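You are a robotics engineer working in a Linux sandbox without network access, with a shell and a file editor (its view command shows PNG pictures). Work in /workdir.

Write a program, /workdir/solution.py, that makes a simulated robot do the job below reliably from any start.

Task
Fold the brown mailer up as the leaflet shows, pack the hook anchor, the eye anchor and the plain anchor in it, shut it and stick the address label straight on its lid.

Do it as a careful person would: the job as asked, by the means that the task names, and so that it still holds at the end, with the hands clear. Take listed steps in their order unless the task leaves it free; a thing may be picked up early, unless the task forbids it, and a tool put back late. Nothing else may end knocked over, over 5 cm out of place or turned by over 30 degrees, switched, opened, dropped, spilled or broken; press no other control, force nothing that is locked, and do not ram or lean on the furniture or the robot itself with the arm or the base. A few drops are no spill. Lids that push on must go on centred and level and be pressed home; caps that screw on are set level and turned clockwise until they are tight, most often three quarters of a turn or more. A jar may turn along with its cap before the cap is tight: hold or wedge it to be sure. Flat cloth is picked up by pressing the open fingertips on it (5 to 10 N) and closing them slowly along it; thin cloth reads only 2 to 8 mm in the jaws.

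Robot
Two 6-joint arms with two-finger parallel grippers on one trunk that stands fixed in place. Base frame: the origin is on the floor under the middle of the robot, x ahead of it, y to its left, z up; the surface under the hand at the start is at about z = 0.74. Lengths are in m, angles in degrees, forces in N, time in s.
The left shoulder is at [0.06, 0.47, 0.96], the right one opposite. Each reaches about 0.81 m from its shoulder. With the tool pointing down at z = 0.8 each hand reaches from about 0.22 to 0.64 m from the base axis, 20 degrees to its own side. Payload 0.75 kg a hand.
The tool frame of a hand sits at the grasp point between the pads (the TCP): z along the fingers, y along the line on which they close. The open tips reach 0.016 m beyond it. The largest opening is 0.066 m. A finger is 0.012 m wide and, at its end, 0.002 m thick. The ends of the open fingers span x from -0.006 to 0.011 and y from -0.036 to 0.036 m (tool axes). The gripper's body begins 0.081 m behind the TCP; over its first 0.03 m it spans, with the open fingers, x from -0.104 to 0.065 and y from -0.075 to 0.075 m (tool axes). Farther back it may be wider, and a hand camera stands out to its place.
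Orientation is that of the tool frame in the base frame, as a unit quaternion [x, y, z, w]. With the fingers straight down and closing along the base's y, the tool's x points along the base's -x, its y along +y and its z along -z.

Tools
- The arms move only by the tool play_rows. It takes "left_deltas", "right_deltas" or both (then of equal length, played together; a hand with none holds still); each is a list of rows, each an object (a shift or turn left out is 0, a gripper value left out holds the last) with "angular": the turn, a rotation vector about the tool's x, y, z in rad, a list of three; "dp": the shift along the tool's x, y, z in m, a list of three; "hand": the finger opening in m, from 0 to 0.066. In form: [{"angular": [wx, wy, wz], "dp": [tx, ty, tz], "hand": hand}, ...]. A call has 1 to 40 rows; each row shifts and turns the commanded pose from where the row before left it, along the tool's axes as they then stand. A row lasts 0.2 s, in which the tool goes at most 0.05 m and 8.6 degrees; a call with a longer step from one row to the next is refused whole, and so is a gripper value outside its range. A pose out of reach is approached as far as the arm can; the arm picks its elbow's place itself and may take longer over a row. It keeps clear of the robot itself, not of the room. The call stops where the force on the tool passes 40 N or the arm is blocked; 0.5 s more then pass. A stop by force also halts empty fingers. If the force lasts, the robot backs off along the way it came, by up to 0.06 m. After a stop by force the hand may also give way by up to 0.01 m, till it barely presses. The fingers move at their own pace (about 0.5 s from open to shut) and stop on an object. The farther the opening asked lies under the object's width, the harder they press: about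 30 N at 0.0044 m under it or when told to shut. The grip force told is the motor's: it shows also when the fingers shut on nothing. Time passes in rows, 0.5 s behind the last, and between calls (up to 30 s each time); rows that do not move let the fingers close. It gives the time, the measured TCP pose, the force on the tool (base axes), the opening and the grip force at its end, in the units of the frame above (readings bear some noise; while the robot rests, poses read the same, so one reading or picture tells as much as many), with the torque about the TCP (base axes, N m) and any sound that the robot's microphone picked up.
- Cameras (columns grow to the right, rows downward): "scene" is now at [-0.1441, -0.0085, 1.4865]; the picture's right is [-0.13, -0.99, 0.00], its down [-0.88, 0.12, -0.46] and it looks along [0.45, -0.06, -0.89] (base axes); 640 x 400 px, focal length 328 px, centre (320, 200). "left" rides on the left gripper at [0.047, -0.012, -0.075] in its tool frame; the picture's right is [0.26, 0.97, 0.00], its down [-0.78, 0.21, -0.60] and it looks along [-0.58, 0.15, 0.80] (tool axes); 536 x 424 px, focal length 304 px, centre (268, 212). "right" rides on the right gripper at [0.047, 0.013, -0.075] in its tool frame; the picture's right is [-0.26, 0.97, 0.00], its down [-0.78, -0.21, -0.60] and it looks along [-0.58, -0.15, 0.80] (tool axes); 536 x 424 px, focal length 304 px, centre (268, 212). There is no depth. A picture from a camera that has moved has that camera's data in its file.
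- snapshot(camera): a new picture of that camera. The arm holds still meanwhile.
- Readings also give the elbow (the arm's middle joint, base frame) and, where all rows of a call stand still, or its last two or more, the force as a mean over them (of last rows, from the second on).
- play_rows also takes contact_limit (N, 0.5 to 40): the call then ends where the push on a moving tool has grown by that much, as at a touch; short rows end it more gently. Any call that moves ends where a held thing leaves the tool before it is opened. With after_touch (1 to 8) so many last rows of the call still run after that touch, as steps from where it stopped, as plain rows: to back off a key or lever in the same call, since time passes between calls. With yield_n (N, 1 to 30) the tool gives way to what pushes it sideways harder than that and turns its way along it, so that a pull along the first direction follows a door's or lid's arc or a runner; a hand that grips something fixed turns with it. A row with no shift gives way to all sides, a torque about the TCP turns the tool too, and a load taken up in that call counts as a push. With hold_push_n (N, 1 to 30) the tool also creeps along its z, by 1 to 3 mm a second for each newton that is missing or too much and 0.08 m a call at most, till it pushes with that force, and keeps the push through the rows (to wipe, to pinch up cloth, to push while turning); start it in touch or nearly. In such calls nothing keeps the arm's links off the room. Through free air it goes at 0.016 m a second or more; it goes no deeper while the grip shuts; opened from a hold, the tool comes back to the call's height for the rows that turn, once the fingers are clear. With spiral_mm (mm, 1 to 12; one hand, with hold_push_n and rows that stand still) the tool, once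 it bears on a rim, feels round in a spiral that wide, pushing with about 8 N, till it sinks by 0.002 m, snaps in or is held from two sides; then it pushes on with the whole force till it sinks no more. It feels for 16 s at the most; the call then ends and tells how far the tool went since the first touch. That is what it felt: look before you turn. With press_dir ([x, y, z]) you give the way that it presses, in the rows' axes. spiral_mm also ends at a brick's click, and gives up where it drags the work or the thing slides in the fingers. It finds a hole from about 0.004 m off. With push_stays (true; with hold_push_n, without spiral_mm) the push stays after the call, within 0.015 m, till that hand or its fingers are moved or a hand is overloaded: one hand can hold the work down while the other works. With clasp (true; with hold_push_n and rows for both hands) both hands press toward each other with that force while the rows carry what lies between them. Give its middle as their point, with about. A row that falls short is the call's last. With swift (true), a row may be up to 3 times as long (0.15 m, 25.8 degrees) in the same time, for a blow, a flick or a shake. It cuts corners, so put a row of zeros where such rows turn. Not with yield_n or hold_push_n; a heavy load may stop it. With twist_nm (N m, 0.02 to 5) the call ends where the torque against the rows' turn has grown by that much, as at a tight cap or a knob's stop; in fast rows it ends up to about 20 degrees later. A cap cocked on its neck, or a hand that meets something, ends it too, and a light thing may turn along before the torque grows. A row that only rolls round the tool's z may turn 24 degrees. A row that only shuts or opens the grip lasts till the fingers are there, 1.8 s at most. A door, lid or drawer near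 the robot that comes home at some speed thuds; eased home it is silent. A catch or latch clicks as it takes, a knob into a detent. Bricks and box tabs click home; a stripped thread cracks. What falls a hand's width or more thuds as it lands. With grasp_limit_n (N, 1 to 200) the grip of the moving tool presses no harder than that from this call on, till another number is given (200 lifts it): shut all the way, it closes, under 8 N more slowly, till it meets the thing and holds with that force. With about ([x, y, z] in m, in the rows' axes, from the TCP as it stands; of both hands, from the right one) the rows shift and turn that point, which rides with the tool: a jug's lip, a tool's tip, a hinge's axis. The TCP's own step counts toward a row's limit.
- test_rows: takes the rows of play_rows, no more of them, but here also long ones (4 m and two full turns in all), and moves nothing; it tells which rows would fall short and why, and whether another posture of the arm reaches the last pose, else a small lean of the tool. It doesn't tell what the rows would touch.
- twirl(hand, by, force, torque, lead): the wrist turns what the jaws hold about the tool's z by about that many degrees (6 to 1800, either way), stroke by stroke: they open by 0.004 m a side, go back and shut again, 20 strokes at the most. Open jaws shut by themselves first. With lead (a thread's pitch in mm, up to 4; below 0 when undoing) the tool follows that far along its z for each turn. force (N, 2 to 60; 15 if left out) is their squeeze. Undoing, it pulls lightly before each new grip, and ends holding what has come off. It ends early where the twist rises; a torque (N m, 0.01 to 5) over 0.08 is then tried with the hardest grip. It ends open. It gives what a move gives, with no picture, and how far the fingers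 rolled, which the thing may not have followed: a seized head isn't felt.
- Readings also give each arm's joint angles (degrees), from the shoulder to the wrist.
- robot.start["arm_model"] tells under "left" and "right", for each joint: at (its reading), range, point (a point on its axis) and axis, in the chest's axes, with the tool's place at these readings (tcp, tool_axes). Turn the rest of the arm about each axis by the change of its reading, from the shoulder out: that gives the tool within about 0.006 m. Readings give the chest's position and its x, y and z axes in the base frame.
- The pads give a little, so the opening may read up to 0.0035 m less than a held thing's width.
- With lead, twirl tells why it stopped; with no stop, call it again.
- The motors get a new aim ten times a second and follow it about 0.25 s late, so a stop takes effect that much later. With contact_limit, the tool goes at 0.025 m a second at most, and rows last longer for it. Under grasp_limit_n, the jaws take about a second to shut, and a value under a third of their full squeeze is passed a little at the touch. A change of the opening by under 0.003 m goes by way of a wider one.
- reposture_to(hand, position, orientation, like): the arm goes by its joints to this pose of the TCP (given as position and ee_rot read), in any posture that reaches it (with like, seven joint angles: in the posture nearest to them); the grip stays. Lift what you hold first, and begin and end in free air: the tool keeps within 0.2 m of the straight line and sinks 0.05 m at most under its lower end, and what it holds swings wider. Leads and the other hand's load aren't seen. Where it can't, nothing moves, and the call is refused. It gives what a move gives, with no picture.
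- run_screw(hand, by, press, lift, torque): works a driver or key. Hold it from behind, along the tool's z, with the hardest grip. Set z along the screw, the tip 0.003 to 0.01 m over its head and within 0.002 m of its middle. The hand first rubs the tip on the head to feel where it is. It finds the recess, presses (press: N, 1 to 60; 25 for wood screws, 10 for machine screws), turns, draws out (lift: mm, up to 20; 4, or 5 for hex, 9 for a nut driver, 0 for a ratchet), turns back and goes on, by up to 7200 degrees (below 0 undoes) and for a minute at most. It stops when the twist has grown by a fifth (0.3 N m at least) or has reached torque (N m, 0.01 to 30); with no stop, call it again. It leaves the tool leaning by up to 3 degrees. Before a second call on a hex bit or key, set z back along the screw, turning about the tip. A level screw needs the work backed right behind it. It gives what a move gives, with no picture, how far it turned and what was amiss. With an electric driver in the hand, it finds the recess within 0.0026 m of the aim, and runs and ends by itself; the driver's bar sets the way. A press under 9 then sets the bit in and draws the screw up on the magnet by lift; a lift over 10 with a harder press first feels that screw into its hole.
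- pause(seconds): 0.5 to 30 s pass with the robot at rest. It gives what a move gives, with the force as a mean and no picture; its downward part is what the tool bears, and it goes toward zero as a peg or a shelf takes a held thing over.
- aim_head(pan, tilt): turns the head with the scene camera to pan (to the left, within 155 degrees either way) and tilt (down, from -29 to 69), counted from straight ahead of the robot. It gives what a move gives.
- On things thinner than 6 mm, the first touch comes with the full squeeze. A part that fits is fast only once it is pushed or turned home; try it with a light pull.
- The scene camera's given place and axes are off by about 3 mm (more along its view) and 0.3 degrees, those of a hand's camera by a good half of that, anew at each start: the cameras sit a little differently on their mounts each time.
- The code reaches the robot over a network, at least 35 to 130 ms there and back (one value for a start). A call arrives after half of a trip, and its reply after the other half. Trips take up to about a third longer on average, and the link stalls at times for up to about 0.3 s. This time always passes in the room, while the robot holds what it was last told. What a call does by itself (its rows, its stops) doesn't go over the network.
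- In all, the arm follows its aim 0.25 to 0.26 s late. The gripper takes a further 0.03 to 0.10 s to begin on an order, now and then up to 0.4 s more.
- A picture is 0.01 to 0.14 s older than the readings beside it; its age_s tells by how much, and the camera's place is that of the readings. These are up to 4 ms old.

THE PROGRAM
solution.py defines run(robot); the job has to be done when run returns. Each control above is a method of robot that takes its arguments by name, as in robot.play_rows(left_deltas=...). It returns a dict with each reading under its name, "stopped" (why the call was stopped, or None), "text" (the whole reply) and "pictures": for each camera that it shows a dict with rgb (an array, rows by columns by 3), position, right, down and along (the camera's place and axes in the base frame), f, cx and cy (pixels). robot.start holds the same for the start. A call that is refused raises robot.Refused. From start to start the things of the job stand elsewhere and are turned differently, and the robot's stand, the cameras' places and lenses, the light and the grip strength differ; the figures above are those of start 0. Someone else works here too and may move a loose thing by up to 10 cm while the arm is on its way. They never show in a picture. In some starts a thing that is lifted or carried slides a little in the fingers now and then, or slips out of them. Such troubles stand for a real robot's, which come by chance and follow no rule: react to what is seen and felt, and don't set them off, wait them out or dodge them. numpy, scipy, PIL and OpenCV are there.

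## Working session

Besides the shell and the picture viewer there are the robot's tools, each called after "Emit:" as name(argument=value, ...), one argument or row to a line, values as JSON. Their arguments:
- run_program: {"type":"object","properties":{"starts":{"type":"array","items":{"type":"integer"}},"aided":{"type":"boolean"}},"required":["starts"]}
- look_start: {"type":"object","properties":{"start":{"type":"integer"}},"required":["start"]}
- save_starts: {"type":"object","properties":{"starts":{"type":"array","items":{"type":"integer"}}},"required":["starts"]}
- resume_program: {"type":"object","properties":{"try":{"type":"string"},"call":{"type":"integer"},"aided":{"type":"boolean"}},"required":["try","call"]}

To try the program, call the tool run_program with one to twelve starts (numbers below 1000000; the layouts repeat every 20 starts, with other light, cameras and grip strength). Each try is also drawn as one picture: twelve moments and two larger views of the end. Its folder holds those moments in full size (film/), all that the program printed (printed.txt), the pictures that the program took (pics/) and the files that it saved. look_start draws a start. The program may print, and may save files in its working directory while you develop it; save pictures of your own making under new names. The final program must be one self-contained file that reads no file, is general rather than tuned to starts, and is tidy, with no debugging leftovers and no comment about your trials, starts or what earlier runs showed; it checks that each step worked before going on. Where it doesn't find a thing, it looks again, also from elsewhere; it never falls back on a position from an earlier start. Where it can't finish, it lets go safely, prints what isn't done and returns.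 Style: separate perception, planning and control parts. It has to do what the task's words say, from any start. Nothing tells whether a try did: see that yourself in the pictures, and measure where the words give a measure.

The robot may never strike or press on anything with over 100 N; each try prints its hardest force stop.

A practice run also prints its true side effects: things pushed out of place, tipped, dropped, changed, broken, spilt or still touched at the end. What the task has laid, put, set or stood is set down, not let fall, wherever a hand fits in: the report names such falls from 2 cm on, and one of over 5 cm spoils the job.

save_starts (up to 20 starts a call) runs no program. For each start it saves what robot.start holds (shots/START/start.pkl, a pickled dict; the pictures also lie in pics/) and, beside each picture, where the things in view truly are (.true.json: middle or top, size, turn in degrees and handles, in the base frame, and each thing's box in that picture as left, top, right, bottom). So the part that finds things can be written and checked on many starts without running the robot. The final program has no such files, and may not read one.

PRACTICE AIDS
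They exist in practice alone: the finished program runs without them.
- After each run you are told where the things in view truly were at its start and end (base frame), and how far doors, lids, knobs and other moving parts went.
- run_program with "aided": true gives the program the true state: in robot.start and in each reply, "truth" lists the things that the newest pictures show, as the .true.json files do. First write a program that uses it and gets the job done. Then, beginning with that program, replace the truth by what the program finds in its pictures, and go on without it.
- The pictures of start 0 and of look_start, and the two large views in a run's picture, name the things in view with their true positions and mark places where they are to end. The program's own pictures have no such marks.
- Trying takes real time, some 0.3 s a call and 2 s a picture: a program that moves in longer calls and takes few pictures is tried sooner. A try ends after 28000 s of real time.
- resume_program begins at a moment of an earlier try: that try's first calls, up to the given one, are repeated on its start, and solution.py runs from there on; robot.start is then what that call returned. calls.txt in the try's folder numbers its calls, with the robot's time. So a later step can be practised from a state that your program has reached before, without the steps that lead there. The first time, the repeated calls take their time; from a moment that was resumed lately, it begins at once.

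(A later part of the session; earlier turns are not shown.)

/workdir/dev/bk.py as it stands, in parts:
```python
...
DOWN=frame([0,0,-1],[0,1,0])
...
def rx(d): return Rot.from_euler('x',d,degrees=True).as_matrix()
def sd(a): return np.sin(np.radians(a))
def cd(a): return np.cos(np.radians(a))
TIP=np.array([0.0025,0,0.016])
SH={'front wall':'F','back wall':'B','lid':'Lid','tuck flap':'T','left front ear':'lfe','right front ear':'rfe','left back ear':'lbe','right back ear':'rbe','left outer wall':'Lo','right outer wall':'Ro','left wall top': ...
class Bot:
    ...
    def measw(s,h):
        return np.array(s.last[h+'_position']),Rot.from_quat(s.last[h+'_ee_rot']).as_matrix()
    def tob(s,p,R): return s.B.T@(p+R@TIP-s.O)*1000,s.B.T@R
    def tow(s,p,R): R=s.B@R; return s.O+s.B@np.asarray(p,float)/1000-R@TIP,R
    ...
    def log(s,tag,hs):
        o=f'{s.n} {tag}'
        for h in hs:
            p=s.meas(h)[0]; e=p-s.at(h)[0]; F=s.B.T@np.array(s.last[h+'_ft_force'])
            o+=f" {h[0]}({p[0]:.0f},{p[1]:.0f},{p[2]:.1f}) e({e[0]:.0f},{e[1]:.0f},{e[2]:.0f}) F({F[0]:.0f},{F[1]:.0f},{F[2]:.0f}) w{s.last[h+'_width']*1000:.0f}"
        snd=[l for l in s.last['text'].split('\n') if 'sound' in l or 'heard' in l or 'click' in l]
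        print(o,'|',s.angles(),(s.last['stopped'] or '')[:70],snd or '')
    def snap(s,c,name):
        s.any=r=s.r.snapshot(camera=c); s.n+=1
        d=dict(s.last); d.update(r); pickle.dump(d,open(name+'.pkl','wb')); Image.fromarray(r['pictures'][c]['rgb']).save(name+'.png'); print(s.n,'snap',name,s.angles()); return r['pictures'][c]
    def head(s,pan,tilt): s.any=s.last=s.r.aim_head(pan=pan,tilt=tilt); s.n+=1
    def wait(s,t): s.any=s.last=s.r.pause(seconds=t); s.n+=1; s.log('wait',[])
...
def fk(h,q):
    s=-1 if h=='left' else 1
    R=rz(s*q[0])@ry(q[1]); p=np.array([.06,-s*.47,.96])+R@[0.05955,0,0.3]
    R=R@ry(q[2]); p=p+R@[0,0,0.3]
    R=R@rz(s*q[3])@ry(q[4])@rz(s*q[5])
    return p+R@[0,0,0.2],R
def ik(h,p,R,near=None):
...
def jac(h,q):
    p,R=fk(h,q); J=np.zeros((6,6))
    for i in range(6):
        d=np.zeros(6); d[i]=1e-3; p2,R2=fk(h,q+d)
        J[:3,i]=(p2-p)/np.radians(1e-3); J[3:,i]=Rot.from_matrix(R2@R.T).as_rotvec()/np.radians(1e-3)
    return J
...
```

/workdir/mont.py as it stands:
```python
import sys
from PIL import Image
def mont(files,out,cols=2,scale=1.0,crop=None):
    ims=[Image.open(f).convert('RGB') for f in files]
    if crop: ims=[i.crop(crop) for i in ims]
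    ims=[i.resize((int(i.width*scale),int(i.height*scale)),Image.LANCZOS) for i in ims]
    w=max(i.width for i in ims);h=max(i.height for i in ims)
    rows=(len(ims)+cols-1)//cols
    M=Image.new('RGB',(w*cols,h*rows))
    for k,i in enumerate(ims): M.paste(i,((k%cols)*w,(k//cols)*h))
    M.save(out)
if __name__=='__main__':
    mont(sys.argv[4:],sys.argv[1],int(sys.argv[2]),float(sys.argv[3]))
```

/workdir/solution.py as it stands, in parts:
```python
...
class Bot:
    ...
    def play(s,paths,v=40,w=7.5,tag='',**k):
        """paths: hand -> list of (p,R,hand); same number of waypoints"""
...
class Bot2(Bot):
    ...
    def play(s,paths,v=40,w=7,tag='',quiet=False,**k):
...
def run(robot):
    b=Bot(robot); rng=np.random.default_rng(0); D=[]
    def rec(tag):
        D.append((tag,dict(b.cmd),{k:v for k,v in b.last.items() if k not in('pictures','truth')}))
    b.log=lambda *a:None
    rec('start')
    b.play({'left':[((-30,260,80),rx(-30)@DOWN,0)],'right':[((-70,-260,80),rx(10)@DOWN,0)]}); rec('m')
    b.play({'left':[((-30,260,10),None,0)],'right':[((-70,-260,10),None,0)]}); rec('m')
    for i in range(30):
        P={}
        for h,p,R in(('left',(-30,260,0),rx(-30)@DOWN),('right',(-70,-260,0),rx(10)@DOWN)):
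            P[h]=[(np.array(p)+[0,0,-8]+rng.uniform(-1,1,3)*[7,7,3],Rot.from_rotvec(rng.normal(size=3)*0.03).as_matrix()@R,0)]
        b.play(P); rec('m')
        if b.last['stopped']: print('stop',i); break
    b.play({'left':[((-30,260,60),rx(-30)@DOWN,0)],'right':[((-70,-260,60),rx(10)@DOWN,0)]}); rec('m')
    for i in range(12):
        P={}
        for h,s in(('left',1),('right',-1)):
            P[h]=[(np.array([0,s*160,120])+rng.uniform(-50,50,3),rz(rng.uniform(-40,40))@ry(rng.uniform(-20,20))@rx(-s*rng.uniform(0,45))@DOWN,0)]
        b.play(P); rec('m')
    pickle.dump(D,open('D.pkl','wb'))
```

```bash
cd /workdir; cat > /tmp/k.py <<'E'
import sys; sys.path.insert(0,'/workdir/dev')
from bk import *
from scipy.optimize import least_squares
np.set_printoptions(precision=2,suppress=True,linewidth=200)
D=pickle.load(open('/workdir/runs/009_start18/D.pkl','rb'))
for h in ('left','right'):
    X=[]
    p0,R0=D[0][1][h]
    for tag,c,r in D:
        q=np.delete(r[h+'_joint angles'],2); J=jac(h,q); dp=np.array(r[h+'_position'])-fk(h,q)[0]
        A=J[:3]*np.pi/180; q=q+A.T@np.linalg.solve(A@A.T+np.eye(3)*1e-6,dp)
        X.append((c[h],q,J,np.r_[r[h+'_ft_force'],r[h+'_torque']]))
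    def parts(x):
        o=[]; Ro=Rot.from_rotvec(np.radians(x[9:12])).as_matrix()
        for c,qm,J,W in X:
            qc=ik(h,p0+x[6:9]/1000+Ro@(c[0]-p0),Ro@c[1],qm)
            o.append(np.r_[qc-qm,-J.T@W])
        return np.array(o)
    def res(x):
        o=parts(x); return np.r_[(o[:,:6]-np.degrees(o[:,6:]/x[:6])).ravel(),x[6:]*0.01]
    s=least_squares(res,np.r_[43,265,227,10,37,10,np.zeros(6)],loss='soft_l1',f_scale=0.2); print(h,s.x,s.fun[:-6].reshape(-1,6).std(0))
    o=parts(s.x); print(np.c_[o[:,:6],np.degrees(o[:,6:]/s.x[:6])][[0,1,2,3,4,5,6,7,-6,-5,-4,-3,-2,-1]])
E
python3 /tmp/k.py
```

```text
left [ 1.72e+02  2.40e+02  2.26e+02  1.91e+08  4.23e+08  1.58e+01 -5.55e+00  8.43e+00  9.55e-01 -1.12e+00 -7.33e-02 -8.78e-01] [0.81 0.85 1.21 0.89 0.72 1.78]
[[-0.33 -3.05  4.62  0.62 -2.47 -1.15 -0.07 -0.01 -0.01 -0.   -0.   -0.15]
 [-2.46  0.36  2.14  2.39  0.57 -5.18 -0.02  0.3   0.31 -0.   -0.   -0.22]
 [-2.15  1.    1.69  2.33  0.84 -5.45 -0.11  0.32  0.17 -0.   -0.   -0.15]
 [-0.49  0.2   0.41 -0.67  0.08  0.43 -0.23  0.12  0.04  0.   -0.    0.28]
 [-0.24 -0.53  0.05 -0.75  0.37  0.81  0.08 -0.25  0.26 -0.    0.    0.31]
 [ 0.54  0.01 -0.71 -0.22  0.54  0.75 -0.35 -0.16 -0.81  0.   -0.    0.52]
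 [ 0.49 -0.76  0.24 -0.12 -0.18  0.73  0.39 -0.09  0.6   0.    0.    0.24]
 [-0.12  0.25 -0.93 -0.38  0.38 -0.02 -0.28 -0.18 -0.84 -0.   -0.   -0.69]
 [ 0.36  0.08 -0.6  -0.94  0.03  0.98  0.3  -0.04 -0.48 -0.   -0.    0.24]
 [-0.29  0.2  -0.75  0.42  0.5  -0.31 -0.12 -0.13 -0.73 -0.   -0.   -0.26]
 [ 0.4   0.25 -0.58  0.26  0.15 -0.51  0.04 -0.15 -0.84 -0.   -0.   -0.54]
 [ 0.4  -1.12  0.56  0.08 -0.49  0.54  0.12 -0.1   0.65  0.    0.    0.36]
 [-0.28  0.46 -0.97  0.39  0.33 -0.22 -0.41 -0.12 -0.75  0.   -0.   -0.34]
 [ 0.04 -0.55  0.34  0.12  0.29  0.68  0.32 -0.18  0.49 -0.    0.   -0.25]]
right [ 4.21e+02  1.52e+02  2.17e+02  2.35e+08  3.29e+08  1.12e+08  6.83e-01 -6.36e+00 -1.76e+00  4.44e-01  6.26e-01 -9.09e-01] [0.47 0.44 0.41 0.96 0.4  0.95]
[[-1.41 -0.3   0.69  0.76 -0.06 -0.44  0.01  0.05 -0.01  0.   -0.    0.  ]
 [-0.62  0.16  1.24  1.68 -0.15 -1.35  0.04  0.39  0.32 -0.    0.   -0.  ]
 [-0.59  0.65  1.09  2.88 -0.28 -2.38  0.01  0.62  0.43 -0.    0.   -0.  ]
 [ 0.09 -0.06  0.24 -1.11  0.36  1.7  -0.04  0.12  0.32 -0.    0.   -0.  ]
 [-0.55 -0.43 -0.2  -0.39  1.18  0.75 -0.01 -0.3   0.31 -0.    0.    0.  ]
 [ 0.04  0.63 -0.19  1.39 -0.19 -1.23 -0.04  0.15 -0.4   0.   -0.   -0.  ]
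 [ 0.    0.55 -0.71 -0.32  0.37  0.34  0.01 -0.16 -0.76  0.   -0.   -0.  ]
 [-0.28 -0.53  0.18  0.12  0.29  0.07  0.06 -0.14  0.63 -0.    0.   -0.  ]
 [ 0.33  0.71 -1.   -0.22  0.63  0.19 -0.12 -0.   -0.64  0.   -0.   -0.  ]
 [ 0.3  -0.9   0.81  0.89 -0.52 -0.38  0.16 -0.22  0.49 -0.    0.   -0.  ]
 [ 0.16  0.65 -0.88 -0.03  0.58  0.21  0.02 -0.28 -0.76  0.   -0.    0.  ]
 [-0.54  0.29  0.43  0.2  -0.16 -0.13 -0.04  0.34  0.33 -0.    0.   -0.  ]
 [ 0.21  0.29 -0.36 -0.04  0.15 -0.39 -0.04 -0.4  -0.93  0.   -0.   -0.  ]
 [ 0.2  -0.38  0.31 -0.17  0.15  0.65  0.13 -0.36  0.41 -0.    0.   -0.  ]]
```

```bash
cd /workdir; python3 - <<'E'
import pickle
D=pickle.load(open('/workdir/runs/009_start18/D.pkl','rb'))
for t,c,r in D[1:4]:
    print([ (r[h+'_position'],r[h+'_ft_force'],r[h+'_torque']) for h in('left','right')], r['stopped'])
print(D[3][2]['text'][-600:])
E
sed -i 's/+\[0,0,-8\]+rng.uniform(-1,1,3)\*\[7,7,3\],Rot.from_rotvec(rng.normal(size=3)\*0.03)/+[0,0,-4 if h=="left" else 0]+rng.uniform(-1,1,3)*[4,4,1.5],Rot.from_rotvec(rng.normal(size=3)*0.015)/; s/b.play(P); rec(.m.)$/b.play(P,v=5); rec("m")/' solution.py; python3 - <<'E'
s=open('/workdir/solution.py').read()
a,b=s.rsplit('b.play(P,v=5); rec("m")',1); s=a+'b.play(P); rec("m")'+b
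open('/workdir/solution.py','w').write(s)
E
tail -22 solution.py | head -14
```

```text
[([0.294, 0.2535, 0.8387], [0.6, -1.0, 3.9], [0.01, 0.07, 0.03]), ([0.2649, -0.269, 0.8402], [1.5, 0.1, 3.1], [0.0, 0.0, -0.03])] None
[([0.2943, 0.2528, 0.7684], [-0.3, -1.1, 4.4], [-0.08, 0.11, -0.02]), ([0.2644, -0.2679, 0.7706], [1.6, 1.4, 4.6], [-0.06, 0.06, -0.01])] None
[([0.2962, 0.2501, 0.758], [-1.1, -1.5, 1.6], [-0.09, -0.02, -0.08]), ([0.2622, -0.269, 0.7574], [1.5, 2.8, -0.8], [-0.01, 0.08, 0.0])] stopped in row 1 (left hand): the force on the tool passed its limit at 40 N (the readings are from after the stop); the commanded pose is now the measured one
t_width: 0.0
right_grip_force: 26.2
right_joint angles: [40.5, 16.7, 0.0, 139.9, 20.4, 18.1, 20.6]
right_elbow: [0.1685, -0.3766, 1.2294]
left joints allow a turn about the tool's z of: [110.0, -230.0]
right joints allow a turn about the tool's z of: [150.0, -200.0]
chest position: [-0.0001, -0.0, 0.96]
chest axes: [[1.0, 0.0, 0.0], [0.0, 1.0, 0.0001], [0.0, -0.0001, 1.0]]
head pan, tilt: [8.9, 47.0]
stops so far: 1, the hardest at 40 N
stopped in row 1 (left hand): the force on the tool passed its limit at 40 N (the readings are from after the stop); the commanded pose is now the measured one
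    return np.asarray(p,float)-side*R[:,1]*g/2
def run(robot):
    b=Bot(robot); rng=np.random.default_rng(0); D=[]
    def rec(tag):
        D.append((tag,dict(b.cmd),{k:v for k,v in b.last.items() if k not in('pictures','truth')}))
    b.log=lambda *a:None
    rec('start')
    b.play({'left':[((-30,260,80),rx(-30)@DOWN,0)],'right':[((-70,-260,80),rx(10)@DOWN,0)]}); rec('m')
    b.play({'left':[((-30,260,10),None,0)],'right':[((-70,-260,10),None,0)]}); rec('m')
    for i in range(30):
        P={}
        for h,p,R in(('left',(-30,260,0),rx(-30)@DOWN),('right',(-70,-260,0),rx(10)@DOWN)):
            P[h]=[(np.array(p)+[0,0,-4 if h=="left" else 0]+rng.uniform(-1,1,3)*[4,4,1.5],Rot.from_rotvec(rng.normal(size=3)*0.015).as_matrix()@R,0)]
        b.play(P,v=5); rec("m")
```

Emit:
run_program(
  starts=[18],
  aided=true,
)

```text
start 18: the program ran to its end; ended at 58 s after 45 calls; force stops 0; side effects: none; picture: runs/010_start18/film.png
truly, at the start (base frame, m): brown mailer middle [0.323, -0.007, 0.741], turned -89.0 degrees; hook anchor middle [0.396, -0.319, 0.755], turned -90.0 degrees; brown mailer inside top [0.327, -0.006, 0.743], turned -89.0 degrees; eye anchor middle [0.461, -0.319, 0.755], turned -90.0 degrees; plain anchor middle [0.527, -0.3, 0.756], turned -90.0 degrees; address label middle [0.493, 0.302, 0.815], turned -59.0 degrees; brown mailer left outer wall middle [0.321, 0.121, 0.741], turned to -0.0 degrees (shut 90.0, open 0.0); brown mailer left wall top middle [0.321, 0.153, 0.741], turned to 0.0 degrees (shut 90.0, open 0.0); brown mailer left back ear middle [0.406, 0.114, 0.741], turned to 0.0 degrees (shut 90.0, open 0.0); brown mailer left inner wall middle [0.321, 0.185, 0.741], turned to 0.0 degrees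 (shut 90.0, open 0.0); brown mailer left front ear middle [0.237, 0.112, 0.741], turned to -0.0 degrees (shut 90.0, open 0.0); brown mailer back wall middle [0.408, -0.006, 0.741], turned to -0.0 degrees (shut 90.0, open 0.0); brown mailer front wall middle [0.237, -0.007, 0.741], turned to 0.0 degrees (shut 90.0, open 0.0); brown mailer left lid wing middle [0.492, 0.104, 0.741], turned to 0.0 degrees (shut 90.0, open 0.0); brown mailer lid middle [0.492, -0.005, 0.741], turned to -0.0 degrees (shut 90.0, open 0.0); brown mailer right inner wall middle [0.325, -0.198, 0.741], turned to 0.0 degrees (shut 90.0, open 0.0)
truly, at the end (base frame, m): brown mailer middle [0.323, -0.007, 0.741], turned -89.0 degrees; hook anchor middle [0.396, -0.319, 0.755], turned -90.0 degrees; brown mailer inside top [0.327, -0.006, 0.743], turned -89.0 degrees; eye anchor middle [0.461, -0.319, 0.755], turned -90.0 degrees; plain anchor middle [0.527, -0.3, 0.756], turned -90.0 degrees; address label middle [0.493, 0.302, 0.815], turned -59.0 degrees; brown mailer right outer wall middle [0.324, -0.134, 0.741], turned to -0.0 degrees (shut 90.0, open 0.0); brown mailer right back ear middle [0.408, -0.125, 0.741], turned to 0.0 degrees (shut 90.0, open 0.0); brown mailer right wall top middle [0.325, -0.166, 0.741], turned to 0.0 degrees (shut 90.0, open 0.0); brown mailer right inner wall middle [0.325, -0.198, 0.741], turned to 0.0 degrees (shut 90.0, open 0.0); brown mailer right front ear middle [0.24, -0.127, 0.741], turned to -0.0 degrees (shut 90.0, open 0.0); brown mailer right lid wing middle [0.494, -0.113, 0.741], turned to 0.0 degrees (shut 90.0, open 0.0); brown mailer back wall middle [0.408, -0.006, 0.741], turned to -0.0 degrees (shut 90.0, open 0.0); brown mailer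 left wall top middle [0.321, 0.153, 0.741], turned to 0.0 degrees (shut 90.0, open 0.0); brown mailer left inner wall middle [0.321, 0.185, 0.741], turned to 0.0 degrees (shut 90.0, open 0.0); brown mailer left outer wall middle [0.321, 0.121, 0.741], turned to -0.0 degrees (shut 90.0, open 0.0)
truly, parts that move: brown mailer left outer wall turns from 90 (shut) to 0 (open) degrees: -0 at the start, -0 to -0 on the way, -0 at the end; brown mailer left wall top turns from 90 (shut) to 0 (open) degrees: 0 at the start, 0 to 0 on the way, 0 at the end; brown mailer left back ear turns from 90 (shut) to 0 (open) degrees: 0 at the start, 0 to 0 on the way, 0 at the end; brown mailer left inner wall turns from 90 (shut) to 0 (open) degrees: 0 at the start, 0 to 0 on the way, 0 at the end; brown mailer left front ear turns from 90 (shut) to 0 (open) degrees: -0 at the start, -0 to -0 on the way, -0 at the end; brown mailer back wall turns from 90 (shut) to 0 (open) degrees: -0 at the start, -0 to -0 on the way, -0 at the end; brown mailer front wall turns from 90 (shut) to 0 (open) degrees: 0 at the start, 0 to 0 on the way, 0 at the end; brown mailer left lid wing turns from 90 (shut) to 0 (open) degrees: 0 at the start, 0 to 0 on the way, 0 at the end
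```

```bash
cd /workdir; sed -i 's/009_start18/010_start18/' /tmp/k.py; python3 /tmp/k.py
```

```text
left [     174.73      259.84      284.75      370.73 47097308.16       15.07        0.39       -0.07        6.06       -0.95       -0.36       -0.  ] [0.33 0.42 0.21 0.6  0.34 0.5 ]
[[-0.16 -0.65 -0.13  0.31 -0.16 -0.09 -0.07 -0.   -0.01 -0.01 -0.   -0.15]
 [-0.81  0.03  0.79  1.25  0.09 -1.65 -0.01  0.28  0.25 -0.05 -0.   -0.27]
 [-0.6   0.24  0.58  1.68  0.13 -1.9  -0.15  0.23  0.04 -0.01 -0.   -0.13]
 [ 0.16  0.75 -0.03  0.11 -0.09 -0.21  0.14  0.94 -0.04  0.01 -0.   -0.07]
 [ 0.05  0.6  -0.46 -0.88  0.34  0.18  0.07  0.48 -0.4   0.04 -0.   -0.49]
 [-0.32  0.22  0.37  0.16  0.43 -0.69  0.05  0.4   0.26 -0.07 -0.   -0.82]
 [-0.2  -0.26  0.77 -0.47 -0.55  0.35  0.06  0.26  0.7  -0.08 -0.    0.32]
 [-0.6   0.4   0.44 -0.5   0.53 -0.26  0.06  0.53  0.44 -0.07 -0.   -0.18]
 [-0.27  0.32 -1.02  0.44  0.41 -0.61 -0.39 -0.06 -0.56  0.06 -0.   -0.29]
 [ 0.25 -1.32  0.24 -0.    0.01  0.95  0.42 -0.23  0.45  0.01  0.    0.89]
 [-0.39  0.08 -0.55 -0.03 -0.07 -0.79 -0.44 -0.11 -0.58  0.05 -0.   -0.7 ]
 [ 0.32 -1.36  0.33  0.07  0.33  0.33  0.3  -0.18  0.41 -0.03  0.    0.42]
 [ 0.34 -1.17  0.24 -0.56 -0.15  1.04  0.24 -0.15  0.48 -0.01  0.    0.29]
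 [ 0.29  0.04 -0.81  0.23  0.34  0.25 -0.05 -0.2  -0.72  0.06 -0.    0.41]]
right [ 1.05e+02  1.58e+08  2.54e+02  2.77e+08  7.72e+08  2.50e+01  4.56e-01 -3.57e-02  2.93e+00  1.63e-01 -4.75e-01 -1.56e-01] [0.27 0.41 0.17 0.65 0.3  0.7 ]
[[-0.02 -0.22 -0.31 -0.04  0.06  0.17  0.04  0.   -0.01  0.   -0.    0.05]
 [-0.06  0.02  0.53  0.78 -0.24 -1.02  0.16  0.    0.28 -0.    0.   -0.07]
 [-0.36  0.5   0.35  1.66 -0.37 -2.01  0.11  0.    0.33 -0.    0.   -0.04]
 [ 0.4   0.12 -0.25 -0.11 -0.4   0.45  0.09 -0.   -0.51  0.   -0.    0.07]
 [-0.67 -0.02  0.49  0.99 -0.09 -1.09 -0.07  0.    0.47 -0.    0.   -0.11]
 [-0.64  0.2  -0.23  0.44  0.05 -0.31 -0.31 -0.   -0.5   0.   -0.    0.12]
 [-0.5   0.18 -0.41 -0.31  0.23 -0.04 -0.3  -0.   -0.46 -0.   -0.   -0.24]
 [ 0.06 -0.44  0.63 -0.39 -0.33  0.54  0.04  0.    0.61 -0.    0.   -0.23]
 [ 0.04  0.18 -0.88  0.16  0.42  0.58 -0.46 -0.   -0.64  0.   -0.    0.23]
 [ 0.19 -1.37  0.45 -0.06 -0.15 -0.4   0.25 -0.    0.72 -0.    0.   -0.27]
 [-0.42  0.26 -0.75  0.14  0.38  0.68 -0.5  -0.   -0.65  0.   -0.    0.4 ]
 [ 0.03 -1.04  0.63  0.57 -0.52 -0.28  0.53 -0.    0.48 -0.    0.   -0.07]
 [-0.53  0.27 -0.83  0.1   0.15 -0.28 -0.56 -0.   -0.54  0.   -0.   -0.18]
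 [ 0.2   0.15 -1.01 -0.11  0.59  0.36  0.15 -0.   -0.63  0.   -0.    0.07]]
```

```bash
cd /workdir; cat > /tmp/k2.py <<'E'
import sys; sys.path.insert(0,'/workdir/dev')
from bk import *
np.set_printoptions(precision=2,suppress=True,linewidth=200,formatter={'float':lambda x:f'{x:5.2f}'})
D=pickle.load(open('/workdir/runs/010_start18/D.pkl','rb'))
for h in ('left','right'):
    X=[]
    for tag,c,r in D:
        q=np.delete(r[h+'_joint angles'],2); J=jac(h,q); dp=np.array(r[h+'_position'])-fk(h,q)[0]
        A=J[:3]*np.pi/180; q=q+A.T@np.linalg.solve(A@A.T+np.eye(3)*1e-6,dp)
        qc=ik(h,*c[h],q)
        X.append(np.r_[qc-q,-J.T@np.r_[r[h+'_ft_force'],r[h+'_torque']],qc,r[h+'_ft_force']])
    X=np.array(X); C=X[3:33]
    for j in range(6):
        a=np.polyfit(C[:,j],C[:,6+j],1); print(h,j,'K',np.degrees(a[0]).round(1),'off',a[1].round(2),'corr',np.corrcoef(C[:,j],C[:,6+j])[0,1].round(2),'sd',C[:,j].std().round(2),C[:,6+j].std().round(2))
    if h=='left':
        for i in list(range(0,10))+list(range(33,len(X))): print(X[i,:6],X[i,6:12],(X[i,12:18]-X[i-1,12:18]).round().astype(int),X[i,18:])
E
python3 /tmp/k2.py
```

```text
left 0 K 37.8 off 0.34 corr 0.5 sd 0.39 0.51
left 1 K 80.6 off 1.11 corr 0.44 sd 0.3 0.94
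left 2 K 278.7 off -1.62 corr 0.96 sd 0.41 2.08
left 3 K 9.2 off 0.3 corr 0.21 sd 0.57 0.43
left 4 K 7.7 off -0.54 corr 0.14 sd 0.36 0.35
left 5 K 5.7 off -0.06 corr 0.59 sd 0.56 0.09
[-0.01  0.03 -0.05  0.03  0.06  0.05] [-0.21 -0.02 -0.06 -0.09 -0.06 -0.04] [  9   7 -31 -12  16  16] [-0.50 -0.20  0.00]
[-0.82  0.20  0.95 -0.16 -0.16 -0.46] [-0.02  1.25  1.23 -0.36 -0.09 -0.07] [-28 -20  78  56 -60 -74] [ 0.70 -0.90  3.90]
[-0.80  0.42  0.86  0.56 -0.43 -1.11] [-0.44  1.02  0.19 -0.09 -0.68 -0.03] [  0  15   1  26  -6 -30] [-1.20 -0.70  4.00]
[-0.08  0.94  0.27 -0.80 -0.69  0.35] [ 0.43  4.26 -0.19  0.07 -1.06 -0.02] [ 1  4  0  8 -1 -8] [-3.50  5.20 18.00]
[-0.19  0.78 -0.16 -1.81 -0.26  0.74] [ 0.20  2.18 -2.01  0.25 -0.73 -0.13] [ 0  0  0 -1  1  0] [-6.10  5.80 12.60]
[-0.56  0.40  0.66 -0.75 -0.17 -0.13] [ 0.16  1.81  1.31 -0.47 -0.38 -0.21] [ 0  0  1  1  0 -1] [ 1.00 -1.30  5.10]
[-0.43 -0.08  1.07 -1.45 -1.14  0.98] [ 0.19  1.19  3.50 -0.55 -0.12  0.08] [ 1 -1  1  0 -3  1] [ 6.60 -4.70 -1.60]
[-0.86  0.57  0.74 -1.39 -0.09  0.26] [ 0.18  2.43  2.18 -0.45 -0.52 -0.05] [-2  1  0  1  3 -3] [ 2.60 -1.80  6.10]
[ 0.20  1.20 -0.14 -0.60 -0.64  0.17] [ 0.16  2.75 -3.06  0.61 -0.96  0.04] [ 1  1 -2 -3  0  3] [-8.80  8.60 16.70]
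[-0.86  0.74  0.21 -2.18 -0.44  1.39] [-0.73  0.77 -0.30  0.07 -0.62  0.09] [-1  0 -1 -7  1  6] [-2.60 -0.80  3.30]
[-0.50 -0.50  0.20 -1.78 -0.21  1.62] [-0.25 -1.28  0.25  0.02  0.48  0.10] [  0 -15   1 -27   4  29] [ 2.00 -2.80 -6.10]
[ 0.46  0.71 -0.68  0.99 -0.23 -0.40] [ 0.15  0.94 -1.47  0.09  0.21 -0.06] [ 24   8  -6  73  -9 -51] [-3.50  5.50  4.70]
[ 0.44  0.64 -0.72 -0.46  0.60  0.55] [ 0.45 -0.44 -2.94  0.16 -1.85  0.11] [   3    9  -42 -137   37  135] [-4.90  8.10  1.00]
[-0.30 -0.69  0.57 -0.39 -0.36  0.31] [ 0.18 -0.39  2.34 -0.40  1.08 -0.05] [-16 -24  37  46 -27 -24] [ 6.20 -6.10 -2.40]
[ 0.24  0.49 -0.71 -0.38  0.33 -0.29] [-0.02 -0.43 -2.88 -0.02 -1.53 -0.14] [ 15   4 -15 -32   6 -23] [-5.20  6.60 -0.20]
[-0.12 -0.50  0.40 -1.31 -0.43  1.44] [ 0.29 -0.07  2.46 -0.38  0.89 -0.01] [-19  -3  19  49 -13  14] [ 6.30 -5.10 -2.00]
[ 0.38  0.66 -0.65 -0.42  0.32  0.45] [ 0.01 -0.72 -3.30  0.42 -1.81  0.08] [ 15  12 -26 -48  34  33] [-5.50  7.60  0.00]
[-0.24  0.73 -0.79 -0.27  0.31 -0.10] [-1.18 -0.29 -2.77  0.37 -1.62 -0.08] [-12   8   0  26  -3 -64] [-7.60  4.20  1.60]
[ 0.26 -0.90  0.47 -0.95 -0.16  1.70] [ 1.27 -1.06  2.24  0.04  1.62  0.23] [  5  -5  12  14 -23  26] [ 8.20 -4.70 -5.40]
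[-0.42  0.38 -0.31 -0.85 -0.27 -0.25] [-1.33 -0.50 -2.90  0.29 -1.63 -0.19] [-15   9 -12 -10  25 -42] [-8.30  2.50  1.70]
[ 0.32 -0.96  0.58 -0.55  0.19  0.79] [ 0.92 -0.81  2.04 -0.17  1.85  0.11] [10 -3  3 -1  5  3] [ 6.40 -4.40 -5.20]
[ 0.45 -0.75  0.35 -1.72 -0.04  2.05] [ 0.73 -0.67  2.39 -0.08  1.43  0.08] [  7 -22  17 -11 -33  43] [ 7.60 -5.70 -3.40]
[ 0.42  0.60 -0.67 -0.19  0.50  0.57] [-0.14 -0.89 -3.57  0.36 -2.05  0.11] [  2  16 -34 -20  47  15] [-7.00  8.20 -1.40]
right 0 K 54.4 off -0.12 corr 0.82 sd 0.43 0.5
right 1 K -34.9 off 0.43 corr -0.21 sd 0.24 0.7
right 2 K 242.5 off -1.53 corr 0.94 sd 0.4 1.8
right 3 K -1.7 off 0.03 corr -0.14 sd 0.71 0.15
right 4 K -16.4 off -0.26 corr -0.11 sd 0.29 0.76
right 5 K 0.4 off 0.01 corr 0.08 sd 0.74 0.06
```

```bash
cd /workdir; cat > dev/base2.py <<'E'
LAG=np.array([0.40,0.60,0.58,0.25,0.2,0.4])
KJ=np.array([48,265,240,10.4,37,10.4])
class Bot2(Bot):
    """goal poses are true ones; commands lead by the joints' friction"""
    def __init__(s,robot,dq=None):
        super().__init__(robot)
        s.dq=dq or {h:np.zeros(6) for h in s.cmd}
        s.q={h:s.qm(h) for h in s.cmd}; s.sg={h:np.zeros(6) for h in s.cmd}
        s.goal={h:s.meas(h) for h in s.cmd}; s.bias={h:np.zeros(6) for h in s.cmd}; s.F={h:np.zeros(3) for h in s.cmd}
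        s.g={h:s.last[h+'_width']*1000 for h in s.cmd}
    def qm(s,h):
        q=np.delete(s.last[h+'_joint angles'],2); A=jac(h,q)[:3]*np.pi/180
        return q+A.T@np.linalg.solve(A@A.T+np.eye(3)*1e-6,np.array(s.last[h+'_position'])-fk(h,q)[0])
    def meas(s,h): return s.tob(*fk(h,s.qm(h)+s.dq[h]))
    def at(s,h): return s.goal[h]
    def box(s):
        g={h:s.tow(*s.goal[h]) for h in getattr(s,'goal',{})}
        super().box()
        for h in g: s.goal[h]=s.tob(*g[h])
    def dump(s): return pickle.dumps({k:v for k,v in s.__dict__.items() if k not in('r','last','any')})
    def play(s,paths,v=40,w=7,tag='',quiet=False,learn=0,**k):
        """waypoint: (p,R,g,speed,F)"""
        rows={h:[] for h in paths}; m=max(len(x) for x in paths.values())
        cur={h:s.at(h) for h in paths}; trace={h:[] for h in paths}; cm=dict(s.cmd)
        for i in range(m):
            n=1; seg={}
            for h,P in paths.items():
                wp=tuple(P[min(i,len(P)-1)])+(None,)*5; p0,R0=cur[h]
                p=p0 if wp[0] is None else np.asarray(wp[0],float); R=R0 if wp[1] is None else wp[1]
                F=s.F[h] if wp[4] is None else np.asarray(wp[4],float)
                rv=Rot.from_matrix(R0.T@R).as_rotvec(); seg[h]=(p0,R0,p,R,rv,wp[2],s.F[h],F)
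                n=max(n,int(np.ceil(max(np.linalg.norm(p-p0)/(wp[3] or v),np.degrees(np.linalg.norm(rv))/w,np.linalg.norm(F-s.F[h])/6)-1e-6)))
            for h,(p0,R0,p,R,rv,g,F0,F) in seg.items():
                for j in range(1,n+1):
                    gl=(p0+(p-p0)*j/n,R0@Rot.from_rotvec(rv*j/n).as_matrix())
                    q=ik(h,*s.tow(*gl),s.q[h])
                    if q is None: raise Exception(f'out of reach {h} {gl[0]}')
                    q=q-s.dq[h]; s.sg[h]=np.clip(s.sg[h]+(q-s.q[h])/0.08,-1,1)
                    Fw=s.B@(F0+(F-F0)*j/n); ff=0
                    if Fw.any():
                        if abs(q-s.q[h]).max()<1e-6: s.sg[h]*=0.3
                        ff=np.degrees(jac(h,q).T@np.r_[Fw,np.cross(s.B@gl[1]@TIP,Fw)]/KJ)
                    s.q[h]=q
                    a=cm[h]; b=cm[h]=fk(h,q+LAG*s.sg[h]+s.bias[h]+ff)
                    r={'dp':(a[1].T@(b[0]-a[0])).tolist(),'angular':Rot.from_matrix(a[1].T@b[1]).as_rotvec().tolist()}
                    if g is not None: r['hand']=g/1000; s.g[h]=g
                    rows[h].append(r); trace[h].append((b,gl))
                cur[h]=(p,R); s.F[h]=F
        N=len(next(iter(rows.values())))
        for i in range(0,N,40):
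            s.any=s.last=s.r.play_rows(**{h+'_deltas':rows[h][i:i+40] for h in rows},**k); s.n+=1
            for h in rows: s.cmd[h],s.goal[h]=trace[h][min(i+39,N-1)]
            short=[l for l in s.last['text'].split('\n') if 'short' in l]
            if s.last['stopped'] or short:
                if short: print('   !!',short)
                for h in rows: s.cmd[h]=s.measw(h); s.goal[h]=s.meas(h); s.q[h]=s.qm(h); s.sg[h]*=0; s.F[h]=np.zeros(3)
                learn=0; break
        if learn:
            for h in rows:
                if not s.F[h].any(): s.bias[h]+=learn*(s.q[h]-s.qm(h))
        if not quiet: s.log(tag,list(rows))
    def go(s,h,p,R=None,g=None,F=None,**k): s.play({h:[(p,R,g,None,F)]},**k)
    def angles(s):
        T={SH[t['name'][13:]]:t['now'] for t in s.any.get('truth',[]) if t['name'][13:] in SH}
        o=' '.join(f'{n}={T[n]:.0f}' for n in SH.values() if n in T and abs(T[n])>0.5)
        for t in s.any.get('truth',[]):
            if t['name']=='brown mailer':
                c=s.B.T@(np.array(t['centre'])-s.O)*1000
                o+=f" box({c[0]:.0f},{c[1]:.0f},{c[2]:.0f} y{t['yaw']:.0f} t{t['tilt']})"
        return o
DQ18={'left':np.array([-0.06,-0.24,0.36,1.01,-0.74,3.28]),'right':np.array([0.38,0.39,-0.31,-1.88,0.39,1.56])}
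def fing(p,R,side,g):
    """pose of the midpoint when finger `side` (sign of tool y) has its tip at p"""
    return np.asarray(p,float)-side*R[:,1]*g/2
E
cat dev/base1.py dev/kin.py dev/base2.py > dev/bk.py; cat dev/bk.py > solution.py; cat >> solution.py <<'E'
def run(robot):
    b=Bot2(robot,DQ18)
    b.head(0,60)
    RR=rx(35)@DOWN; R=rx(-45)@DOWN; g=66
    P=lambda v,z:fing((0,v,z),R,1,g)
    b.play({'left':[(P(230,80),R,g)],'right':[((0,-40,80),RR,0)]},learn=0.7)
    b.snap('scene','s')
    b.play({'left':[(P(230,15),R,g)],'right':[((0,-40,18),RR,0)]},learn=0.7)
    b.play({'left':[(P(228,0),R,g,5),(None,None,None,None,(0,0,-4))],'right':[((0,-40,3),RR,0,5),(None,None,None,None,(0,0,-15))]})
    b.go('left',P(220,0),v=3,F=(0,-3,-4))
    b.go('left',P(215,0),v=2)
    b.go('left',P(210,0),v=2)
    b.go('left',P(205,0),v=2)
    b.snap('left','a0')
    b.go('left',P(205,5),v=2,F=(0,0,0))
    b.go('left',P(203,15),v=3)
    b.snap('left','a1')
    r=100
    for a in (20,30,45): b.go('left',P(98+r*cd(a),r*sd(a)),v=8)
    b.snap('left','a2')
    for a in (30,10): b.go('left',P(98+r*cd(a),r*sd(a)),v=8)
    b.wait(2)
E
```

```text
(no output)
```

Emit:
run_program(
  starts=[18],
  aided=true,
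)

```text
start 18: the program ran to its end; ended at 27 s after 20 calls; force stops 1, the hardest at 40 N; side effects: parcel is still touched; picture: runs/011_start18/film.png
truly, at the start (base frame, m): brown mailer middle [0.323, -0.007, 0.741], turned -89.0 degrees; hook anchor middle [0.396, -0.319, 0.755], turned -90.0 degrees; brown mailer inside top [0.327, -0.006, 0.743], turned -89.0 degrees; eye anchor middle [0.461, -0.319, 0.755], turned -90.0 degrees; plain anchor middle [0.527, -0.3, 0.756], turned -90.0 degrees; address label middle [0.493, 0.302, 0.815], turned -59.0 degrees; brown mailer left outer wall middle [0.321, 0.121, 0.741], turned to -0.0 degrees (shut 90.0, open 0.0); brown mailer left wall top middle [0.321, 0.153, 0.741], turned to 0.0 degrees (shut 90.0, open 0.0); brown mailer left back ear middle [0.406, 0.114, 0.741], turned to 0.0 degrees (shut 90.0, open 0.0); brown mailer left inner wall middle [0.321, 0.185, 0.741], turned to 0.0 degrees (shut 90.0, open 0.0); brown mailer left front ear middle [0.237, 0.112, 0.741], turned to -0.0 degrees (shut 90.0, open 0.0); brown mailer back wall middle [0.408, -0.006, 0.741], turned to -0.0 degrees (shut 90.0, open 0.0); brown mailer front wall middle [0.237, -0.007, 0.741], turned to 0.0 degrees (shut 90.0, open 0.0); brown mailer left lid wing middle [0.492, 0.104, 0.741], turned to 0.0 degrees (shut 90.0, open 0.0); brown mailer lid middle [0.492, -0.005, 0.741], turned to -0.0 degrees (shut 90.0, open 0.0); brown mailer right inner wall middle [0.325, -0.198, 0.741], turned to 0.0 degrees (shut 90.0, open 0.0)
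truly, at the end (base frame, m): brown mailer middle [0.322, -0.01, 0.741], turned -88.0 degrees; hook anchor middle [0.396, -0.319, 0.755], turned -90.0 degrees; brown mailer inside top [0.326, -0.009, 0.743], turned -88.0 degrees; eye anchor middle [0.461, -0.319, 0.755], turned -90.0 degrees; plain anchor middle [0.527, -0.3, 0.756], turned -90.0 degrees; address label middle [0.493, 0.302, 0.815], turned -59.0 degrees; brown mailer left inner wall middle [0.314, 0.182, 0.742], turned to -0.0 degrees (shut 90.0, open 0.0); brown mailer left wall top middle [0.316, 0.15, 0.742], turned to 0.0 degrees (shut 90.0, open 0.0); brown mailer left outer wall middle [0.317, 0.118, 0.742], turned to 0.0 degrees (shut 90.0, open 0.0); brown mailer right outer wall middle [0.327, -0.137, 0.742], turned to 0.2 degrees (shut 90.0, open 0.0); brown mailer back wall middle [0.407, -0.006, 0.741], turned to -0.0 degrees (shut 90.0, open 0.0); brown mailer front wall middle [0.237, -0.013, 0.742], turned to 0.1 degrees (shut 90.0, open 0.0); brown mailer right back ear middle [0.41, -0.126, 0.742], turned to 0.0 degrees (shut 90.0, open 0.0); brown mailer right wall top middle [0.328, -0.169, 0.742], turned to 0.0 degrees (shut 90.0, open 0.0); brown mailer right front ear middle [0.242, -0.133, 0.742], turned to 0.0 degrees (shut 90.0, open 0.0); brown mailer left back ear middle [0.401, 0.113, 0.742], turned to 0.0 degrees (shut 90.0, open 0.0)
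truly, parts that move: brown mailer left outer wall turns from 90 (shut) to 0 (open) degrees: -0 at the start, -0 to -0 on the way, 0 at the end; brown mailer left wall top turns from 90 (shut) to 0 (open) degrees: 0 at the start, 0 to 0.1 on the way, 0 at the end; brown mailer left back ear turns from 90 (shut) to 0 (open) degrees: 0 at the start, 0 to 0 on the way, 0 at the end; brown mailer left inner wall turns from 90 (shut) to 0 (open) degrees: 0 at the start, 0 to 0 on the way, -0 at the end; brown mailer left front ear turns from 90 (shut) to 0 (open) degrees: -0 at the start, -0 to -0 on the way, -0 at the end; brown mailer back wall turns from 90 (shut) to 0 (open) degrees: -0 at the start, -0 to -0 on the way, -0 at the end; brown mailer front wall turns from 90 (shut) to 0 (open) degrees: 0 at the start, 0 to 0.1 on the way, 0.1 at the end; brown mailer left lid wing turns from 90 (shut) to 0 (open) degrees: 0 at the start, 0 to 0 on the way, 0 at the end
2  l(-1,205,103.9) e(-1,-2,1) F(2,-1,4) w66 r(-1,-40,79.6) e(-1,-0,-0) F(-5,-6,3) w0 |  box(0,0,1 y-89 t0)  
3 snap s  box(0,0,1 y-89 t0)
4  l(3,204,39.5) e(3,-3,1) F(-5,1,5) w66 r(-1,-37,19.7) e(-1,3,2) F(-3,-4,4) w0 |  box(0,0,1 y-89 t0)  
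5  l(3,203,26.4) e(3,-2,3) F(4,-2,7) w65 r(-1,-39,3.9) e(-1,1,1) F(-1,3,15) w0 |  box(0,1,1 y-89 t0)  
6  l(5,203,26.0) e(5,6,3) F(-6,20,23) w65 |  box(0,1,1 y-89 t0)  
7  l(6,201,25.8) e(6,10,3) F(-9,23,23) w65 |  box(0,1,1 y-89 t0)  
8  l(7,199,26.4) e(0,0,0) F(3,-1,2) w66 |  box(0,1,1 y-89 t0) stopped in row 3 (left hand): the force on the tool passed its limit a 
9  l(11,196,26.1) e(11,14,3) F(-3,19,24) w65 |  box(1,1,1 y-89 t0)  
10 snap a0  box(1,-0,1 y-89 t0)
11  l(4,193,26.2) e(4,11,-2) F(7,3,-4) w66 |  box(-1,-2,1 y-88 t0)  
12  l(-6,187,33.8) e(-6,7,-5) F(3,-0,-7) w66 |  box(-1,-3,1 y-88 t0)  
13 snap a1  box(-1,-3,1 y-88 t0)
14  l(-2,174,53.6) e(-2,5,-4) F(-1,2,-6) w66 |  box(-1,-3,1 y-88 t0)  
15  l(-2,167,69.8) e(-2,6,-3) F(-1,3,-6) w66 |  box(-1,-3,1 y-88 t0)  
16  l(-2,152,91.2) e(-2,6,-3) F(-1,1,-6) w66 |  box(-1,-3,1 y-88 t0)  
17 snap a2  box(-1,-3,1 y-88 t0)
18  l(-3,168,69.0) e(-3,6,-4) F(1,-2,4) w66 |  box(-1,-3,1 y-88 t0)  
19  l(-3,180,37.3) e(-3,7,-3) F(1,-3,4) w66 |  box(-1,-3,1 y-88 t0)  
20 wait |  box(-1,-3,1 y-88 t0)
```

```bash
cd /workdir/runs/011_start18; python3 /workdir/mont.py /workdir/v/a.png 3 1 a0.png a1.png a2.png
```

```text
(no output)
```

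View /workdir/v/a.png

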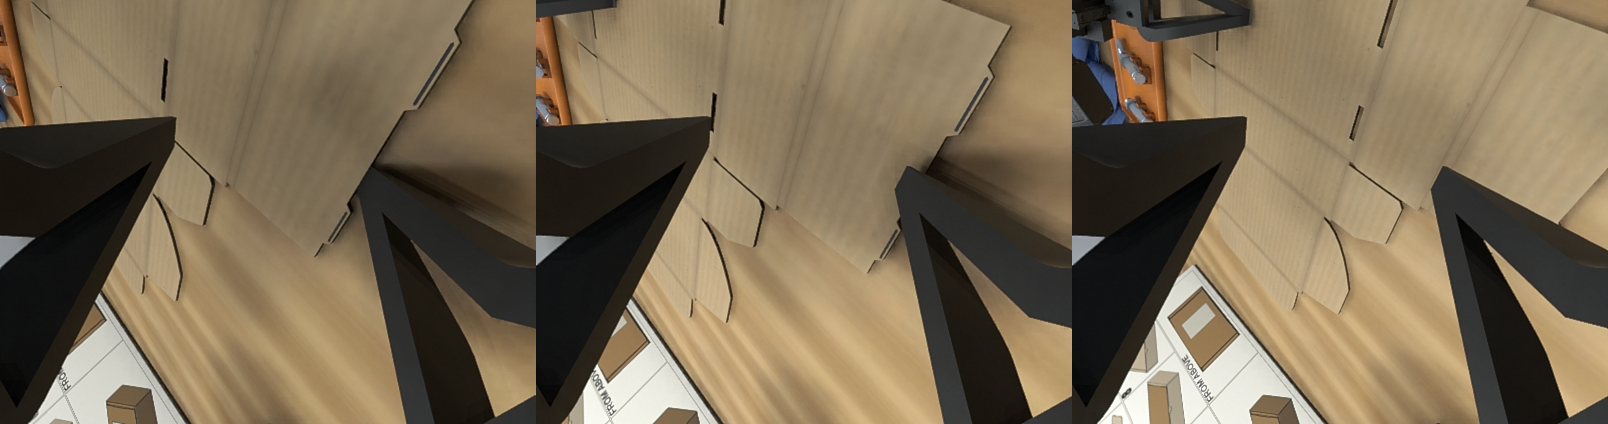

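```bash
cd /workdir; cat dev/bk.py > solution.py; cat >> solution.py <<'E'
def run(robot):
    b=Bot2(robot,DQ18)
    b.head(0,60)
    RR=rx(35)@DOWN; R=rx(-45)@DOWN; g=66
    P=lambda v,z:fing((0,v,z),R,1,g)
    b.play({'left':[(P(230,80),R,g)],'right':[((0,-40,80),RR,0)]},learn=0.7,quiet=True)
    b.snap('scene','s')
    b.play({'left':[(P(230,15),R,g)],'right':[((0,-40,18),RR,0)]},learn=0.7,quiet=True)
    b.play({'right':[((0,-40,3),RR,0,5),(None,None,None,None,(0,0,-20))]})
    for tilt in (50,25,8):
        R=rx(-tilt)@DOWN; print('--',tilt); b.box()
        b.go('left',P(226,15),R,learn=0.7,quiet=True)
        b.play({'left':[(P(226,2),R,g,4),(None,None,None,None,(0,0,-5))]})
        z=(b.meas('left')[0]+b.meas('left')[1][:,1]*33)[2]; print('z',z)
        b.go('left',P(220,z),v=2,F=(0,-1,-1))
        for v in (216,212,208,204): b.go('left',P(v,z),v=2)
        b.go('left',P(204,z+5),v=2,F=(0,0,0))
        b.go('left',P(202,z+12),v=3)
        b.go('left',P(195,z+14),v=3)
        b.snap('left',f'a{tilt}')
        b.go('left',P(232,20),v=10)
E
```

```text
(no output)
```

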